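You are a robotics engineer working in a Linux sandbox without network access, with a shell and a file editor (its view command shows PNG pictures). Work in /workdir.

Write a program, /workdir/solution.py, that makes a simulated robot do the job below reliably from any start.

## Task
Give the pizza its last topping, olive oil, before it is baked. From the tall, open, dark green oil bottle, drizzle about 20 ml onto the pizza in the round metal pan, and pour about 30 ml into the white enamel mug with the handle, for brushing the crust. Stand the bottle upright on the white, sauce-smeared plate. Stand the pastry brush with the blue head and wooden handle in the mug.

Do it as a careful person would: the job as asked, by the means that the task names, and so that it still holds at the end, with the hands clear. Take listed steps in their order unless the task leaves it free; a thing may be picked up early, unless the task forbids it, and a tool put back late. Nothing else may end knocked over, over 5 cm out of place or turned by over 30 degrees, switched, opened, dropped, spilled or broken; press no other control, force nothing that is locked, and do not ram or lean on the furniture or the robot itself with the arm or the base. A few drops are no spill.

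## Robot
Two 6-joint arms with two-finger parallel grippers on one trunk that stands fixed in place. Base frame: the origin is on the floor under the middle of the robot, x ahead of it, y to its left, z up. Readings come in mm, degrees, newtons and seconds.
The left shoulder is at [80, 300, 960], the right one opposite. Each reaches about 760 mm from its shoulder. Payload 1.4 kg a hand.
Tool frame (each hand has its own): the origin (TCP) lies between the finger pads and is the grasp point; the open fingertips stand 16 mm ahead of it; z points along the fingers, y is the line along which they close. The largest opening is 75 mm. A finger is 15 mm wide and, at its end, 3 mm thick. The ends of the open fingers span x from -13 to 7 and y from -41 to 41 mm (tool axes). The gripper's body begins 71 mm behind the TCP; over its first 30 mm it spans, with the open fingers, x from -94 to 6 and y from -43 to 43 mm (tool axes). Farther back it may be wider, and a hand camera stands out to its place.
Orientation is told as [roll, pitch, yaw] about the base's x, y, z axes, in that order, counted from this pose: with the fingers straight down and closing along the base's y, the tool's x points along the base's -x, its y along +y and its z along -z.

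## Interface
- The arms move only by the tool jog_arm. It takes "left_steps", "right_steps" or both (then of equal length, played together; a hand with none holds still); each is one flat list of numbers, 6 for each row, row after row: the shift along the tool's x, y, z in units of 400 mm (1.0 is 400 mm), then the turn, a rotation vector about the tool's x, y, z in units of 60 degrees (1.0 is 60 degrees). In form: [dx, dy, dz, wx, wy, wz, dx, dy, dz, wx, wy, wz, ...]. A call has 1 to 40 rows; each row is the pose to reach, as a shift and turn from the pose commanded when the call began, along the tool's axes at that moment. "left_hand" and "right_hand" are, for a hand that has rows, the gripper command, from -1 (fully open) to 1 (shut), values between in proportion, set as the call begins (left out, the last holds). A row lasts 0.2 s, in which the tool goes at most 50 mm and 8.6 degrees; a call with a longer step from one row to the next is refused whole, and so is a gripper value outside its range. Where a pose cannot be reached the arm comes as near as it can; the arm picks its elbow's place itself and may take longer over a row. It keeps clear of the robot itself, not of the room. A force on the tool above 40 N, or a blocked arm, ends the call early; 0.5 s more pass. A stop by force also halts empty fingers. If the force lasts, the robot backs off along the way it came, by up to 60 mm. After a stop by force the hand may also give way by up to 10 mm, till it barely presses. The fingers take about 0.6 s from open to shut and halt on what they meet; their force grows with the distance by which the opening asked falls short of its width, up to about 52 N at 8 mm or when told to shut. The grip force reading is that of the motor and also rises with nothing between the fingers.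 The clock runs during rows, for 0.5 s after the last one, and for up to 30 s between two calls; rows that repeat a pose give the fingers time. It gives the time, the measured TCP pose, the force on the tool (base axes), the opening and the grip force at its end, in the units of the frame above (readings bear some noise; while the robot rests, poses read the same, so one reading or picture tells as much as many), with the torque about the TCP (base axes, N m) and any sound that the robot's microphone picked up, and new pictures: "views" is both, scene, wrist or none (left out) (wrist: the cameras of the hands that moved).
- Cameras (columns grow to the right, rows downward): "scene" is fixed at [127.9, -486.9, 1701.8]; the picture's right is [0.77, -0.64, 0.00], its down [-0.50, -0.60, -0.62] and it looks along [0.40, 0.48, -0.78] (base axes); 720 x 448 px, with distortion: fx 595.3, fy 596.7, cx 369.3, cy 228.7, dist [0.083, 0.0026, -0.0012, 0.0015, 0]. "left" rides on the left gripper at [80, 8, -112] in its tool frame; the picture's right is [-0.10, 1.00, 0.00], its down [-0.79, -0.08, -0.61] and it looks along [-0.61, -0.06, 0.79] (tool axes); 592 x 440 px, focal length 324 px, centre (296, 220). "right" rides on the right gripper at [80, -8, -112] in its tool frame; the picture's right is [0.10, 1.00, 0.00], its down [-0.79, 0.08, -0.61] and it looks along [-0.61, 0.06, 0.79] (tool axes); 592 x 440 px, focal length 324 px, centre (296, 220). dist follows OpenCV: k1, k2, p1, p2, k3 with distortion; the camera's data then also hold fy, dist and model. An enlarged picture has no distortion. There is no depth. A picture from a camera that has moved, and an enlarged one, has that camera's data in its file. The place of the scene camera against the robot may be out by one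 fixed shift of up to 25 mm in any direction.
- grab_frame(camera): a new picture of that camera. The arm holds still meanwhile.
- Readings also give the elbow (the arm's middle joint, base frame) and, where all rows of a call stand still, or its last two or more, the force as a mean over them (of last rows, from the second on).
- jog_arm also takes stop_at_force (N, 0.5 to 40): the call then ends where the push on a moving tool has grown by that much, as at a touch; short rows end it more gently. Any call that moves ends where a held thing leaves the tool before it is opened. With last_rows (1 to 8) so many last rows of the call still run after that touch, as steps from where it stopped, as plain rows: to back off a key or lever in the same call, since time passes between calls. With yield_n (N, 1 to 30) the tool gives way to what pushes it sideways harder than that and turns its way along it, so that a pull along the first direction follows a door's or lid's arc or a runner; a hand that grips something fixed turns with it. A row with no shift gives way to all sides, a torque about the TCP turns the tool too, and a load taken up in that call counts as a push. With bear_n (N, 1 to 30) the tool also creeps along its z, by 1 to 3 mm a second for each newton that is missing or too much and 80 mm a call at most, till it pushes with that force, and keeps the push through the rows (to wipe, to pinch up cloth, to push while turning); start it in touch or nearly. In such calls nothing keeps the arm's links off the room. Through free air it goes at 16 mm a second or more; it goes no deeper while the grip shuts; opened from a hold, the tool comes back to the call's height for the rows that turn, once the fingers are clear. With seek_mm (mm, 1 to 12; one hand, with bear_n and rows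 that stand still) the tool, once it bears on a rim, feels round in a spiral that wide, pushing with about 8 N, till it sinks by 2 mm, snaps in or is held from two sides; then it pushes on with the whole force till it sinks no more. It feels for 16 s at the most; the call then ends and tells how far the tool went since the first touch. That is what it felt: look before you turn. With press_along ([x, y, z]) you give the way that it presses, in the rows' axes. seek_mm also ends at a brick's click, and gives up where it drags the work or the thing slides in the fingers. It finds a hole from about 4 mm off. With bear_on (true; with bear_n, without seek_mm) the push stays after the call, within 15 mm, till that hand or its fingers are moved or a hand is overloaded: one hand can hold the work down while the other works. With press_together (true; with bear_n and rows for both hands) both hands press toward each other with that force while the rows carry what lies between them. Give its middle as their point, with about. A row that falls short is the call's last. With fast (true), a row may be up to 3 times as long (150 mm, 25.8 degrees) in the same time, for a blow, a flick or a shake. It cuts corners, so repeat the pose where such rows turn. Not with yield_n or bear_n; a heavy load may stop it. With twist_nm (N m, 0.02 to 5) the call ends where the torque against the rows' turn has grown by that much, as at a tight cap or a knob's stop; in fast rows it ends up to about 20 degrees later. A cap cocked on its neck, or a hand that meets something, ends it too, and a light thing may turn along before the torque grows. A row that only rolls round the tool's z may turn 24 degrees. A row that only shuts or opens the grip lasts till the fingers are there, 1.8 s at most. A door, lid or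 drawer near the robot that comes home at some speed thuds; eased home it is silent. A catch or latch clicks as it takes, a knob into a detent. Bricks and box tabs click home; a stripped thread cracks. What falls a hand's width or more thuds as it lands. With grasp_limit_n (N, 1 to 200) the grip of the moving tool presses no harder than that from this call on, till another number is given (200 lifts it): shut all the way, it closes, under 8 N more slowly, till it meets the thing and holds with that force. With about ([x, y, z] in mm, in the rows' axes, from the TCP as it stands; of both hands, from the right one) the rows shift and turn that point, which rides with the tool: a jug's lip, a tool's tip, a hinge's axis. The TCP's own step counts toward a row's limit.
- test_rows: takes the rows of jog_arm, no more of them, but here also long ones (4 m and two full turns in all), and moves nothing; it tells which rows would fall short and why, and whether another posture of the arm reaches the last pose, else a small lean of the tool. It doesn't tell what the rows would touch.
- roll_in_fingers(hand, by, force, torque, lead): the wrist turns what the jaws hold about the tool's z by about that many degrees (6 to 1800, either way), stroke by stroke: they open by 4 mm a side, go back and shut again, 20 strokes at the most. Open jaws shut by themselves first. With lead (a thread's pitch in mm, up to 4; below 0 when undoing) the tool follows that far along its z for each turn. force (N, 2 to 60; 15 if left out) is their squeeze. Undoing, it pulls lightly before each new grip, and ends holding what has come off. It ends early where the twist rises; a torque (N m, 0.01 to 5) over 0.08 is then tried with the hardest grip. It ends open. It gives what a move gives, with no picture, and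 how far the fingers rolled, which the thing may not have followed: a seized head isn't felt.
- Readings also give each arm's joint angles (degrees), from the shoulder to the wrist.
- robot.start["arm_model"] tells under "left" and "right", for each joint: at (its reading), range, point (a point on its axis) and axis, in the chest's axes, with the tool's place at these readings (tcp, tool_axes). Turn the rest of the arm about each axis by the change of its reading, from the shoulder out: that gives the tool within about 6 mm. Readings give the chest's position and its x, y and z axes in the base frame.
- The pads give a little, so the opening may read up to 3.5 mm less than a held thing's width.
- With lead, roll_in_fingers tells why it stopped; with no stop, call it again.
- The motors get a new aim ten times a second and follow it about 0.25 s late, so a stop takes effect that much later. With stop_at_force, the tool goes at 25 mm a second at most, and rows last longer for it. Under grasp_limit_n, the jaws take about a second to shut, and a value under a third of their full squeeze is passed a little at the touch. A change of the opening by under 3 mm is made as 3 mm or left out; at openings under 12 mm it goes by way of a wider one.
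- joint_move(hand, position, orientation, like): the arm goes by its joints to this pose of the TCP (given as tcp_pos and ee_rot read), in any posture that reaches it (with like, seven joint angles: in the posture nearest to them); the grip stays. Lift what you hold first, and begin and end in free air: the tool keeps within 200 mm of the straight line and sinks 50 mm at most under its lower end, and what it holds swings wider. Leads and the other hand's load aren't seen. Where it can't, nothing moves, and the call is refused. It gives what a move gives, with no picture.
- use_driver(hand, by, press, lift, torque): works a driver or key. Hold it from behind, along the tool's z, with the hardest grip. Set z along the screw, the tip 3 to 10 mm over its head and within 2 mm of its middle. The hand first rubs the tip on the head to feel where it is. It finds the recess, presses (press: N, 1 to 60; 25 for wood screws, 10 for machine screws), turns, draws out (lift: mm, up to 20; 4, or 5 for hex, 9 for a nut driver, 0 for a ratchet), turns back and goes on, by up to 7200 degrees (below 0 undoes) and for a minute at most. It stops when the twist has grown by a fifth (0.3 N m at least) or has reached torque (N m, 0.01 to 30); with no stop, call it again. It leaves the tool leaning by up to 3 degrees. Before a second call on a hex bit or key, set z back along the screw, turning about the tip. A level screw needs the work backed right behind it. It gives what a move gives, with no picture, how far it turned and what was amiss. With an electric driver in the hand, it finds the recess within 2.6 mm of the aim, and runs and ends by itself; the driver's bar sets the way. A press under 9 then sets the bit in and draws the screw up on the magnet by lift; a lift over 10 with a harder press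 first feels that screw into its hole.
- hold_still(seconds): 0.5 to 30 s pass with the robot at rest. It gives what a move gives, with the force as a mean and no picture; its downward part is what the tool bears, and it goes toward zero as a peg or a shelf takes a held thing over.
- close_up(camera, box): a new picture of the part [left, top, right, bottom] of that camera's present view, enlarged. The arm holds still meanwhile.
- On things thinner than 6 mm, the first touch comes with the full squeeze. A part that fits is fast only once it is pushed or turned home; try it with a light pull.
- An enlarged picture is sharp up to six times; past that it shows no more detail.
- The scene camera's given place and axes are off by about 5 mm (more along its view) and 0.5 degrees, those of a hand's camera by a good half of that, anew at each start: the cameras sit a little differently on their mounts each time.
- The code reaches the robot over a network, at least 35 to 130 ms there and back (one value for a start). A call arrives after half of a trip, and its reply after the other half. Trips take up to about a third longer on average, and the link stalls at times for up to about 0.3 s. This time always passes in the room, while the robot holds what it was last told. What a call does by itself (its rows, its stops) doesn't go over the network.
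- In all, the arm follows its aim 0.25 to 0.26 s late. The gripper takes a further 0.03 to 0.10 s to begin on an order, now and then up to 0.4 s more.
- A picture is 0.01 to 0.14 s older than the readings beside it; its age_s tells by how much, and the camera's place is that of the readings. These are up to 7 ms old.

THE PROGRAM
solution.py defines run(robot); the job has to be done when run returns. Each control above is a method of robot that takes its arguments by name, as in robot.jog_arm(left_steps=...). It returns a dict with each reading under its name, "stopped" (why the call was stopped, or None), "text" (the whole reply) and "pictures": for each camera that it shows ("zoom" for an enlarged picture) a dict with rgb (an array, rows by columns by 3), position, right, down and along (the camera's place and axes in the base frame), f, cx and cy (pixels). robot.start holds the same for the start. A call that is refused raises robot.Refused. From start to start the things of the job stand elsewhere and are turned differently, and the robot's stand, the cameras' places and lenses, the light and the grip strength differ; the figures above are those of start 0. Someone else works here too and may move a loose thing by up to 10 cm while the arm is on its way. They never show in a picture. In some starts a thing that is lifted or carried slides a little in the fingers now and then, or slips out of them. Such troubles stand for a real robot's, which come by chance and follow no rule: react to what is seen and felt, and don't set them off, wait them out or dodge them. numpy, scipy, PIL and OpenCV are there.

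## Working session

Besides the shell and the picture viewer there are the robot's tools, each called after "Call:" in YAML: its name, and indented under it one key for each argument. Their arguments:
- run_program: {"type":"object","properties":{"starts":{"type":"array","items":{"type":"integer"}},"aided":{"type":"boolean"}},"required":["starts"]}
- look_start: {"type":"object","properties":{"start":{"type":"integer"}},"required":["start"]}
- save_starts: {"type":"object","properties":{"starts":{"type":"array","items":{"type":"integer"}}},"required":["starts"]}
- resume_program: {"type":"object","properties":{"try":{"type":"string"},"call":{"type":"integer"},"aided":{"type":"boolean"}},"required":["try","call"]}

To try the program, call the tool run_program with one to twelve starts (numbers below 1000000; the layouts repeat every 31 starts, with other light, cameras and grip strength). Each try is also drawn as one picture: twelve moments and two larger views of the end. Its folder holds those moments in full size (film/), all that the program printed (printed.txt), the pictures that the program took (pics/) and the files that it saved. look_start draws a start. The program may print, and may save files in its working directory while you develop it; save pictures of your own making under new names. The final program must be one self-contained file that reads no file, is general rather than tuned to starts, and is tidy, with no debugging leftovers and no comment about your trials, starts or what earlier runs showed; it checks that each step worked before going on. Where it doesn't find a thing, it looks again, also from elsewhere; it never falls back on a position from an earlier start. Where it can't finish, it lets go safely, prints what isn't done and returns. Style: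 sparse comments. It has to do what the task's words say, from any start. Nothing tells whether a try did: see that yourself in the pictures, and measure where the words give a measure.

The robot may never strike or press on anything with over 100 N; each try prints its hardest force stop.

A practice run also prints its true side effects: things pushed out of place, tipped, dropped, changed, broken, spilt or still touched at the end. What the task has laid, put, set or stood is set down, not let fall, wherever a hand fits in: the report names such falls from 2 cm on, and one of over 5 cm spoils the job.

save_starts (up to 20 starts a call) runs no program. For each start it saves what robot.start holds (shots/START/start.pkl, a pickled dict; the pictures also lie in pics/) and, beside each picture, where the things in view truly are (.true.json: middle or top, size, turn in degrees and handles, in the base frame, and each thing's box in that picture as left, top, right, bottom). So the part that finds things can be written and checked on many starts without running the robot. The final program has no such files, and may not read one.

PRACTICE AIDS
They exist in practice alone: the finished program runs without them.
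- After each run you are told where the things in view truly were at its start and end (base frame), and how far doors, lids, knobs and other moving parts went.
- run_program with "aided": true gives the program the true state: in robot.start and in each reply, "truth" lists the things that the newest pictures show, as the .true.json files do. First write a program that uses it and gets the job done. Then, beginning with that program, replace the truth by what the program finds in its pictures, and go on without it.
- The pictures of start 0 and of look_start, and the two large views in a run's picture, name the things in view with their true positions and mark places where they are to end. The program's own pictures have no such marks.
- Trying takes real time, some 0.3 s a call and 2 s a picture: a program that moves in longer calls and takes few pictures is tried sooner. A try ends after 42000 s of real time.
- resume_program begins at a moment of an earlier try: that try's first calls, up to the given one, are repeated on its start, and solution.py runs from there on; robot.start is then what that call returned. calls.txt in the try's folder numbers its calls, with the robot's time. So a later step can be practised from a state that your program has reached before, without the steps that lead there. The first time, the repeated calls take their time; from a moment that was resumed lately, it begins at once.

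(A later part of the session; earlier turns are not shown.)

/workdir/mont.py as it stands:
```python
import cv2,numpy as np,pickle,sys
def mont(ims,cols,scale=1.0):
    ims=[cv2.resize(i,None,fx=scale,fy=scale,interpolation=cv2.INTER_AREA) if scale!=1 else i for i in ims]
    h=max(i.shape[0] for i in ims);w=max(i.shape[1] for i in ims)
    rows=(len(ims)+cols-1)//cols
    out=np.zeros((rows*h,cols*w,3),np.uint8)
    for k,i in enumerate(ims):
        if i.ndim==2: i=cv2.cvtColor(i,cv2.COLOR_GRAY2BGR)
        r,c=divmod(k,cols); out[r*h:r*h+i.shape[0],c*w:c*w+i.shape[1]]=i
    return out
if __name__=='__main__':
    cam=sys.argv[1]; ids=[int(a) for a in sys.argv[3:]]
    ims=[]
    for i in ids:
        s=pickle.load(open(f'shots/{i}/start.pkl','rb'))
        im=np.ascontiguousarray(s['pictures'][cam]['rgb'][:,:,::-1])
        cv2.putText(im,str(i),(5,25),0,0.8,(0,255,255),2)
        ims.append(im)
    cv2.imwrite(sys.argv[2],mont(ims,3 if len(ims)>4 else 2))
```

```bash
cd /workdir; ls; ls src runs; cat src/kin.py
```

```text
ba.py
dev.py
lst.py
mm.py
mont.py
pics
runs
shots
solution.py
src
start0
t0.py
t1.py
t10.py
t2.py
t3.py
t4.py
t5.py
t6.py
t7.py
t8.py
t9.py
v
runs:
003_start0
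004_start0
004_start1
004_start19
004_start3
005_start0
006_start0
007_start0
008_start0
008_start1
008_start19

src:
kin.py
x1.py
x2.py
x3.py
xarm.py
xlib.py
xplan.py
import math

import cv2
import numpy as np
from scipy.optimize import least_squares
from scipy.spatial.transform import Rotation

UP = np.array([0.0, 0.0, 1.0])
SIDE = {"left": -1.0, "right": 1.0}
LIMITS = np.array([[-148, 173], [-88, 118], [2, 175], [-88, 88], [2, 178], [-118, 118]], float)
UPPER, FORE, WRIST = 264.0, (245.0, 60.0), 74.0
HAND = np.array([44.0, 0.0, 166.3])
FLANGE = np.array([[0.0, 0.0, 1.0], [0.0, 1.0, 0.0], [-1.0, 0.0, 0.0]])
DOWN = np.diag([-1.0, 1.0, -1.0])


def rot(axis, deg):
    axis = np.asarray(axis, float)
    return cv2.Rodrigues(axis / np.linalg.norm(axis) * math.radians(deg))[0]


def rx(deg):
    c, s = math.cos(math.radians(deg)), math.sin(math.radians(deg))
    return np.array([[1, 0, 0], [0, c, -s], [0, s, c]])


def ry(deg):
    c, s = math.cos(math.radians(deg)), math.sin(math.radians(deg))
    return np.array([[c, 0, s], [0, 1, 0], [-s, 0, c]])


def rz(deg):
    c, s = math.cos(math.radians(deg)), math.sin(math.radians(deg))
    return np.array([[c, -s, 0], [s, c, 0], [0, 0, 1]])


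def pose(R, p):
    T = np.eye(4)
    T[:3, :3], T[:3, 3] = R, p
    return T


def inv(T):
    return pose(T[:3, :3].T, -T[:3, :3].T @ T[:3, 3])


def apply(T, pts):
    return np.asarray(pts, float) @ T[:3, :3].T + T[:3, 3]


def rotvec(R):
    return Rotation.from_matrix(R).as_rotvec(degrees=True)


def turned(vec):
    return Rotation.from_rotvec(vec, degrees=True).as_matrix()


def wrap(deg):
    return (deg + 180.0) % 360.0 - 180.0


def chain(hand, q):
    """The tool's pose and the points shoulder, elbow, wrist, wrist's middle."""
    s = SIDE[hand]
    R = rz(s * q[0])
    shoulder = np.array([60.0, -300.0 * s, 960.0]) + 20.0 * R[:, 0]
    elbow = shoulder + UPPER * (R @ ry(q[1]))[:, 2]
    wrist = elbow + R @ ry(q[1] + q[2] - 90) @ [FORE[0], 0.0, FORE[1]]
    R = R @ ry(q[1] + q[2] - 90 + q[3])
    middle = wrist + WRIST * R[:, 0]
    R = R @ rz(s * (90 - q[4])) @ rx(s * q[5]) @ FLANGE
    return pose(R, middle + R @ HAND), np.array([shoulder, elbow, wrist, middle])


def fk(hand, q):
    return chain(hand, q)[0]


def ik(hand, T):
    """Joint angles for a tool pose and their least distance from a limit, or (None, -99)."""
    s = SIDE[hand]
    R = T[:3, :3]
    w = T[:3, 3] - R @ HAND - [60.0, -300.0 * s, 960.0]
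    yaw = math.degrees(math.atan2(w[1], w[0]))
    z = rz(-yaw) @ R[:, 2]
    pitch = math.atan2(-z[2], z[0])
    if pitch < -math.pi / 2:
        pitch += 2 * math.pi
    swing = math.degrees(math.asin(min(1.0, max(-1.0, z[1]))))
    r = math.hypot(w[0], w[1]) - 20.0 - WRIST * math.cos(pitch)
    h = w[2] + WRIST * math.sin(pitch)
    d, fore = math.hypot(r, h), math.hypot(*FORE)
    if not 30.0 < d < UPPER + fore:
        return None, -99.0
    lean = math.degrees(math.atan2(r, h) - math.acos((UPPER**2 + d * d - fore**2) / (2 * UPPER * d)))
    inner = math.degrees(math.acos((UPPER**2 + fore**2 - d * d) / (2 * UPPER * fore)))
    bend = 180.0 - inner + math.degrees(math.atan2(FORE[1], FORE[0]))
    pitch = math.degrees(pitch)
    M = (rz(yaw) @ ry(pitch) @ rz(swing)).T @ R @ FLANGE.T
    roll = math.degrees(math.atan2(M[2, 1], M[1, 1]))
    q = np.array([s * yaw, lean, bend, pitch - (lean + bend - 90), 90 - s * swing, s * roll])
    room = min((q - LIMITS[:, 0]).min(), (LIMITS[:, 1] - q).min(), 180.0 - inner)
    return q, room


def balls(hand, q, gap=75.0):
    """Spheres (x, y, z, r) that cover the arm; the first six are the fingers."""
    T, (shoulder, elbow, wrist, middle) = chain(hand, q)
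    g, side = gap / 2, -8.0 * SIDE[hand]
    tool = np.array([[-3, g + 2, 8, 9], [-3, -g - 2, 8, 9], [-12, g + 8, -22, 17], [-12, -g - 8, -22, 17],
                     [-20, g + 14, -56, 26], [-20, -g - 14, -56, 26], [-72, g + 14, -76, 22], [-72, -g - 14, -76, 22],
                     [-70, 20, -94, 26], [-70, -20, -94, 26], [-18, 20, -94, 26], [-18, -20, -94, 26],
                     [-44, 0, -130, 40], [-44, 0, -170, 42], [30, side, -120, 14], [55, side, -117, 14],
                     [86, side, -120, 24]], float)
    up = np.cross(middle - wrist, rz(SIDE[hand] * q[0])[:, 1]) / WRIST
    links = [[*(middle + 50 * up), 42], [*(wrist + 40 * up + 0.5 * (middle - wrist)), 40], [*wrist, 48]]
    links += [[*(elbow + k * (wrist - elbow)), 52] for k in (0.0, 0.25, 0.5, 0.75)]
    links += [[*(shoulder + k * (elbow - shoulder)), 45] for k in (0.25, 0.5, 0.75)]
    return np.vstack([np.c_[apply(T, tool[:, :3]), tool[:, 3]], links])


def levers(hand, q, point):
    """How far the point (base frame) rises for a turn of each joint, in m per radian."""
    s = SIDE[hand]
    T, (shoulder, elbow, wrist, middle) = chain(hand, q)
    across = rz(s * q[0])[:, 1]
    up = np.cross(middle - wrist, across) / WRIST
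    axes = np.array([s * UP, across, across, across, -s * up, s * T[:3, 2]])
    on = np.array([shoulder, shoulder, elbow, wrist, middle, middle])
    return np.cross(axes, point - on)[:, 2] / 1000.0
```

```bash
cd /workdir; cat src/xlib.py src/xarm.py src/xplan.py; cat dev.py
```

```text
import pickle,time,json
np.set_printoptions(precision=1,suppress=True,linewidth=170)
class Log:
    """Development wrapper: records every call and reply (without pixels)."""
    def __init__(self,robot):
        self.r=robot; self.start=robot.start; self.Refused=robot.Refused
        self.rec=[('start',{},self.strip(robot.start))]; self.last=robot.start
    def strip(self,r):
        o={k:v for k,v in r.items() if k not in('pictures',)}
        o['pictures']={c:{a:b for a,b in p.items() if a!='rgb'} for c,p in r.get('pictures',{}).items()}
        return o
    def __getattr__(self,n):
        f=getattr(self.r,n)
        def g(**k):
            try: r=f(**k)
            except self.Refused as e:
                self.rec.append((n,k,{'refused':str(e),'pictures':{}})); raise
            self.rec.append((n,k,self.strip(r)))
            if 'clock' in r: self.last=r
            return r
        return g
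    def note(self,**k): self.rec.append(('note',k,{'pictures':{}}))
    def save(self): pickle.dump(self.rec,open('log.pkl','wb'))
def rd(r,h): return pose(Rotation.from_euler('xyz',r[h+'_ee_rot'],degrees=True).as_matrix()@DOWN,r[h+'_tcp_pos'])
def qs(r,h): return np.delete(r[h+'_joint angles'],2)
def jm(robot,h,T,quiet=True):
    q,m=ik(h,T)
    if q is None or m<0:
        print('no ik',h,T[:3,3],q,m); return None
    r=robot.joint_move(hand=h,position=list(T[:3,3]),orientation=list(Rotation.from_matrix(T[:3,:3]@DOWN).as_euler('xyz',degrees=True)),like=list(np.insert(q,2,0)))
    M=rd(r,h)
    if not quiet: print('jm',h,r['clock'],'q',q,'dq',qs(r,h)-q,'dp',M[:3,3]-T[:3,3],'dr',rotvec(M[:3,:3]@T[:3,:3].T),'F',r[h+'_ft_force'],r['stopped'])
    return r
def mount(r,h):
    p=r['pictures'][h]
    return inv(rd(r,h))@pose(np.array([p['right'],p['down'],p['along']]).T,p['position'])
class XArm:
    def __init__(s,robot,h):
        s.r=robot; s.h=h; s.cmd=rd(robot.start,h); s.X=mount(robot.start,h)
    def q(s): return qs(s.r.last,s.h)
    def T(s): return rd(s.r.last,s.h)
    def rows(s,Ts,**k):
        r=None
        for i in range(0,len(Ts),40):
            st=[]
            for T in Ts[i:i+40]:
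                D=inv(s.cmd)@T; st+=list(D[:3,3]/400)+list(rotvec(D[:3,:3])/60)
            r=s.r.jog_arm(**{s.h+'_steps':[float(v) for v in st]},**k); s.cmd=Ts[i:i+40][-1]
            if r['stopped']: print('stopped',r['stopped']); s.cmd=s.T(); break
        return r
    def line(s,T,mm=30,deg=5,n=1,**k):
        D=inv(s.cmd)@T; v=rotvec(D[:3,:3]); n=max(n,int(np.ceil(max(np.linalg.norm(D[:3,3])/mm,np.linalg.norm(v)/deg))))
        return s.rows([s.cmd@pose(turned(v*i/n),D[:3,3]*i/n) for i in range(1,n+1)],**k)
    def joints(s,T,mm=35,deg=6,**k):
        q0=ik(s.h,s.cmd)[0]; q1,m=ik(s.h,T)
        if m<0: print('ik!',s.h,q1,m)
        Ts=[fk(s.h,q0+(q1-q0)*t) for t in np.linspace(0,1,41)]
        n=max(max(np.linalg.norm(a[:3,3]-b[:3,3])/mm,np.linalg.norm(rotvec(a[:3,:3].T@b[:3,:3]))/deg) for a,b in zip(Ts,Ts[1:]))
        n=max(1,int(np.ceil(n*40)))
        return s.rows([fk(s.h,q0+(q1-q0)*i/n) for i in range(1,n+1)],**k)
    def grip(s,v,n=5,**k): return s.rows([s.cmd]*n,**{s.h+'_hand':v},**k)
    def err(s):
        M=s.T(); return 'dp %s dr %s F %s gap %s'%(M[:3,3]-s.cmd[:3,3],rotvec(M[:3,:3]@s.cmd[:3,:3].T),s.r.last[s.h+'_ft_force'],s.r.last[s.h+'_finger_gap'])
    def view(s,eye,at,row=100):
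        """Tool pose that puts the camera at eye with the point in the given row."""
        d=np.subtract(at,eye); az=math.degrees(math.atan2(d[1],d[0])); el=math.degrees(math.atan2(-d[2],math.hypot(d[0],d[1])))
        R=rz(az)@ry(el+37.7-math.degrees(math.atan((220-row)/324)))@FLANGE
        return pose(R,np.asarray(eye)-R@s.X[:3,3])
    def zoom(s,X,z,dv=(0,0)):
        c=apply(inv(s.T()@s.X),X); u=c[:2]/c[2]*324.4+[296,220]+dv
        w,h=296/z,220/z; u=np.clip(u,[w,h],[592-w,440-h])
        return s.r.close_up(camera=s.h,box=[int(u[0]-w),int(u[1]-h),int(u[0]+w),int(u[1]+h)])
def tr(robot,name='olive oil bottle'):
    for n,k,r in robot.rec[::-1]:
        for t in r.get('truth',[]):
            if t['name']==name: return t
def clear(hand,q,cyl,floor,other,gap=75):
    b=balls(hand,q,gap); r=b[:,3]
    d=(b[:,2]-r).min()-floor
    if len(cyl):
        rad=np.hypot(b[:,None,0]-cyl[:,0],b[:,None,1]-cyl[:,1])-cyl[:,2]
        d=min(d,(np.hypot(np.maximum(rad,0),np.maximum(b[:,None,2]-cyl[:,3],0))-r[:,None]).min())
    box=np.maximum(abs(b[:-3,:3]-[30,0,600])-[135,445,285],0)
    d=min(d,(np.linalg.norm(box,axis=1)-r[:-3]).min())
    d=min(d,(np.linalg.norm(b[:,None,:3]-other[:,:3],axis=2)-r[:,None]-other[:,3]).min()-10)
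    d=min(d,(np.hypot(b[:,0]+50,b[:,1])-r).min()-40)
    d=min(d,(np.linalg.norm(b[:17,None,:3]-b[-3:,:3],axis=2)-r[:17,None]-r[-3:]).min()+10)
    return d
def route(hand,q0,q1,ok,rng):
    def edge(a,b):
        n=int(abs(a-b).max()/3)+1
        return all(ok(a+(b-a)*i/n) for i in range(1,n+1))
    if edge(q0,q1): return [q1]
    for it in range(600):
        v=np.clip(q0+(q1-q0)*rng.uniform(0,1)+rng.normal(0,1,6)*(8+it*.05),LIMITS[:,0]+3,LIMITS[:,1]-3)
        if ok(v) and edge(q0,v) and edge(v,q1): return [v,q1]
import pickle,json,glob,os,sys
sys.path.insert(0,'/workdir/src')
import numpy as np,cv2
from mont import mont
np.set_printoptions(precision=1,suppress=True,linewidth=170)
def loadpic(f):
    p=json.load(open(f[:-4]+'.json'))
    for k in ('position','right','down','along','dist'):
        if k in p: p[k]=np.array(p[k])
    p['rgb']=np.ascontiguousarray(cv2.imread(f)[:,:,::-1]); p['file']=f
    return p
def loadrun(d):
    rec=pickle.load(open(d+'/log.pkl','rb'))
    return rec
def calls(d):
    """(number, name, kwargs, reply, last reading) for the real calls."""
    out=[];n=0;last=None
    for name,k,r in loadrun(d):
        if name=='note': continue
        if 'clock' in r: last=r
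        out.append((n,name,k,r,last)); n+=1
    return out
def truth(i):
    th={}
    for c in ('left','right','scene'):
        for t in json.load(open(f'/workdir/shots/{i}/pics/000_{c}.true.json'))['things']: th[t['name']]=t
    return th
def proj(p,X):
    c=(np.asarray(X,float)-p['position'])@np.array([p['right'],p['down'],p['along']]).T
    return c[...,:2]/c[...,2:]*p['f']+[p['cx'],p['cy']]
def circ(c,r,z,n=60):
    a=np.linspace(0,2*np.pi,n,endpoint=False)
    return np.c_[c[0]+r*np.cos(a),c[1]+r*np.sin(a),np.full(n,z)]
def mugc(t):
    a=np.radians(t['yaw']); return np.array(t['centre'][:2])-16*np.array([np.cos(a),np.sin(a)])
def dots(im,uv,col,s=1,r=1):
    for u in uv:
        if np.isfinite(u).all() and abs(u).max()<1e4: cv2.circle(im,(int(round((u[0]*s)*8)),int(round((u[1]*s)*8))),r*8,col,-1,cv2.LINE_AA,3)
def bgr(p): return np.ascontiguousarray(p['rgb'][:,:,::-1])
def picsof(d):
    """Pictures of a run in order, each with the reading that went before it."""
    fs=sorted(glob.glob(d+'/pics/*.png')); out=[]
    used=set()
    for n,name,k,r,last in calls(d):
        for c,p in r['pictures'].items():
            for f in fs:
                if f in used or not f.endswith('_'+c+'.png'): continue
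                used.add(f); break
            else: continue
            out.append(dict(file=f,cam=k.get('camera',c),kind=c,last=last,n=n,reply=r,kw=k))
    return out
def shot(i,cam='scene'):
    s=pickle.load(open(f'/workdir/shots/{i}/start.pkl','rb')); p=dict(s['pictures'][cam])
    if 'dist' in p:
        K=np.array([[p['f'],0,p['cx']],[0,p['fy'],p['cy']],[0,0,1]]); K2=K.copy();K2[1,1]=p['f']
        p['rgb']=cv2.undistort(p['rgb'],K,np.array(p['dist'],float),None,K2); del p['dist']
    return p,s
```

```bash
cd /workdir; cat ba.py; cat t6.py; cat t10.py
```

```text
from dev import *
from kin import *
import itertools,time
def fingers(h,w,f,cx,cy):
    m=np.ones((h,w),np.uint8)
    P=np.array([[45,340],[190,160],[228,160],[228,300],[365,300],[365,160],[400,160],[560,320],[592,440],[0,440]],float)
    P=(P-[296,220])/324.4*f+[cx,cy]
    cv2.fillPoly(m,[P.astype(np.int32)],0); return m
sift=cv2.SIFT_create(2500,contrastThreshold=0.015,enable_precise_upscale=True)
def views(d):
    V=[]
    for e in picsof(d):
        if e['n']==0 or e['cam']=='scene': continue
        p=loadpic(e['file']); g=cv2.cvtColor(p['rgb'],cv2.COLOR_RGB2GRAY)
        kp,de=sift.detectAndCompute(g,fingers(*g.shape,p['f'],p['cx'],p['cy']))
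        uv=np.array([k.pt for k in kp]); de=np.sqrt(de/de.sum(1,keepdims=True))
        ray=np.c_[(uv+HALF-[p['cx'],p['cy']])/p['f'],np.ones(len(uv))]; ray/=np.linalg.norm(ray,axis=1,keepdims=True)
        V.append(dict(hand=e['cam'],q=np.delete(e['last'][e['cam']+'_joint angles'],2),T0=pose(np.array([p['right'],p['down'],p['along']]).T,p['position']),ray=ray,de=de,file=e['file']))
    return V
HALF=0.5
def match(V):
    M=[]
    for i,j in itertools.combinations(range(len(V)),2):
        a,b=V[i],V[j]; S=a['de']@b['de'].T
        k=S.argmax(1); r=np.arange(len(k)); s1=S[r,k]; back=S.argmax(0); S[r,k]=-1; s2=S.max(1)
        ok=((1-s1)<0.64*(1-s2))&(back[k]==r)
        A,B=a['ray'][ok],b['ray'][k[ok]]
        e=epi(A@a['T0'][:3,:3].T,B@b['T0'][:3,:3].T,b['T0'][:3,3]-a['T0'][:3,3])[0]
        A,B=A[abs(e)<.12],B[abs(e)<.12]
        if len(A)<15: continue
        E,m=cv2.findEssentialMat(A[:,:2]/A[:,2:],B[:,:2]/B[:,2:],np.eye(3),cv2.RANSAC,.999,1/324)
        if m is None or m.sum()<max(14,.4*len(A)): continue
        m=m.ravel()>0; M.append((i,j,A[m],B[m]))
    return M
def epi(di,dj,B):
    n=np.cross(di,dj); u=np.cross(dj,B); v=np.cross(B,di); s=np.sqrt((u*u).sum(1)+(v*v).sum(1))[:,None]
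    g=n/s; e=g@B; g=g-np.outer(e,B)/(B@B)
    return e,np.c_[np.cross(di,u)/s,-g],np.c_[np.cross(dj,v)/s,g]
def solve(V,M,model,x,sig,scales=(30,15,8,4,2,1,1,.6,.6,.6,.6,.6)):
    """model(x,i)->(T,idx)"""
    for c in scales:
        Ts=[];Js=[]
        for i in range(len(V)):
            T,idx=model(x,i); J=np.zeros((6,len(x)))
            for k in idx:
                y=x.copy(); y[k]+=1e-3; U=model(y,i)[0]; D=U[:3,:3]@T[:3,:3].T
                J[:,k]=np.r_[(D[2,1]-D[1,2])/2,(D[0,2]-D[2,0])/2,(D[1,0]-D[0,1])/2,U[:3,3]-T[:3,3]]/1e-3
            Ts.append(T);Js.append(J)
        H=np.zeros((6*len(V),)*2); g=np.zeros(6*len(V)); es=[]
        for i,j,A,B in M:
            e,Ji,Jj=epi(A@Ts[i][:3,:3].T,B@Ts[j][:3,:3].T,Ts[j][:3,3]-Ts[i][:3,3])
            e=e*324; J=np.c_[Ji,Jj]*324; w=1/(1+(e/c)**2)/(c*c); idx=np.r_[6*i:6*i+6,6*j:6*j+6]
            H[np.ix_(idx,idx)]+=J.T@(J*w[:,None]); g[idx]+=J.T@(w*e); es.append(e)
        J=np.vstack(Js); A=J.T@H@J+np.diag(1/sig**2); x=x-np.linalg.solve(A,J.T@g+x/sig**2)
    return x,[model(x,i)[0] for i in range(len(V))],np.median(abs(np.concatenate(es))),A
if __name__=='__main__':
  for st in (0,1,19):
    t=time.time(); V=views(f'runs/008_start{st}'); M=match(V)
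    for v in V: v.pop('de'); v['X']=inv(fk(v['hand'],v['q']))@v['T0']
    pickle.dump((V,M),open(f'v/ba{st}.pkl','wb'))
    cnt=np.zeros(len(V),int)
    for i,j,A,B in M: cnt[[i,j]]+=len(A)
    print(st,len(V),len(M),'cross',sum(len(A) for i,j,A,B in M if V[i]['hand']!=V[j]['hand']),cnt,time.time()-t)
from ba import *
np.set_printoptions(precision=2)
for st in (0,1,19):
    V,M=pickle.load(open(f'v/ba{st}.pkl','rb')); n=len(V)
    def model(x,i):
        v=V[i]; o=12*(v['hand']=='right'); k=24+6*i
        T=fk(v['hand'],v['q']+x[o:o+6]+x[k:k+6])@v['X']@pose(turned(x[o+6:o+9]),x[o+9:o+12])
        return T,list(range(o,o+12))+list(range(k,k+6))
    sig=np.r_[[3]*6,[.3]*3,[2.5]*3,[3]*6,[.3]*3,[2.5]*3,[.3]*(6*n)]
    x,Ts,e,A=solve(V,M,model,np.zeros(len(sig)),sig)
    r=x[24:].reshape(-1,6); L=np.array([v['hand']=='left' for v in V])
    print(st,'e',round(e,3),'\n L',x[:12],'res',r[L].std(0),'\n R',x[12:24],'res',r[~L].std(0))
    if st==0:
        for v,rr in list(zip(V,r))[:21]: print(v['q'],rr)
    pickle.dump((x,Ts),open(f'v/sol{st}.pkl','wb'))
from dev import *
from kin import *
np.set_printoptions(precision=2)
F=pickle.load(open('v/free.pkl','rb'))
def grav(h,q):
    T,(s,e,w,m)=chain(h,q)
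    t=levers(h,q,apply(T,[-44,0,-120]))*0.9*9.8
    t[:4]+=levers(h,q,(w+m)/2)[:4]*.4*9.8
    t[:3]+=levers(h,q,e+.6*(w-e))[:3]*1.1*9.8
    t[:2]+=levers(h,q,(e+s)/2)[:2]*1.4*9.8
    return -t
for mode in ('off+base','+tilt','+flex','+lash'):
 print(mode)
 for st in (0,1,19):
  for h in SIDE:
    G=[f for f in F if f['st']==st and f['hand']==h]
    X=np.median([f['X'] for f in G],0); G=[f for f in G if abs(f['X']-X)[:3,3].max()<1.2]
    u,_,vt=np.linalg.svd(X[:3,:3]); X[:3,:3]=u@vt
    for f in G: f['g']=grav(h,f['q'])
    sig=np.r_[[4]*6,[.3]*3,[2.5]*3,[30]*3,[1e-3+(mode=='+tilt')*2]*2,[1e-3+(mode=='+flex')*.5]*6,[1e-3+(mode=='+lash')*.5]*6]
    def res(x,raw=False):
        o=[]
        for f in G:
            T=pose(turned([*x[15:17],0]),x[12:15]+np.array([60,-300*SIDE[h],920]))@pose(np.eye(3),[-60,300*SIDE[h],-920])@fk(h,f['q']+x[:6]+x[17:23]*f['g']+x[23:29]*np.tanh(f['g']/.05))@f['X']@pose(turned(x[6:9]),x[9:12])
            E=inv(T)@f['T']; o.append(np.r_[rotvec(E[:3,:3]),E[:3,3]])
        o=np.array(o)
        if raw: return o
        return np.r_[(o/[.15,.15,.15,1,1,1]).ravel(),x/sig]
    o=least_squares(res,np.zeros(len(sig)),loss='soft_l1',x_scale=sig); r=res(o.x,True); x=o.x
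    ex={'off+base':x[6:12],'+tilt':x[15:17],'+flex':x[17:23],'+lash':x[23:]}[mode]
    print(st,h[0],len(G),'c%.0f'%o.cost,x[:6],x[12:15].round(1),ex,'rms',np.sqrt((r**2).mean(0))[[0,1,2]].mean().round(2),np.sqrt((r**2).mean(0))[3:].mean().round(2))
```

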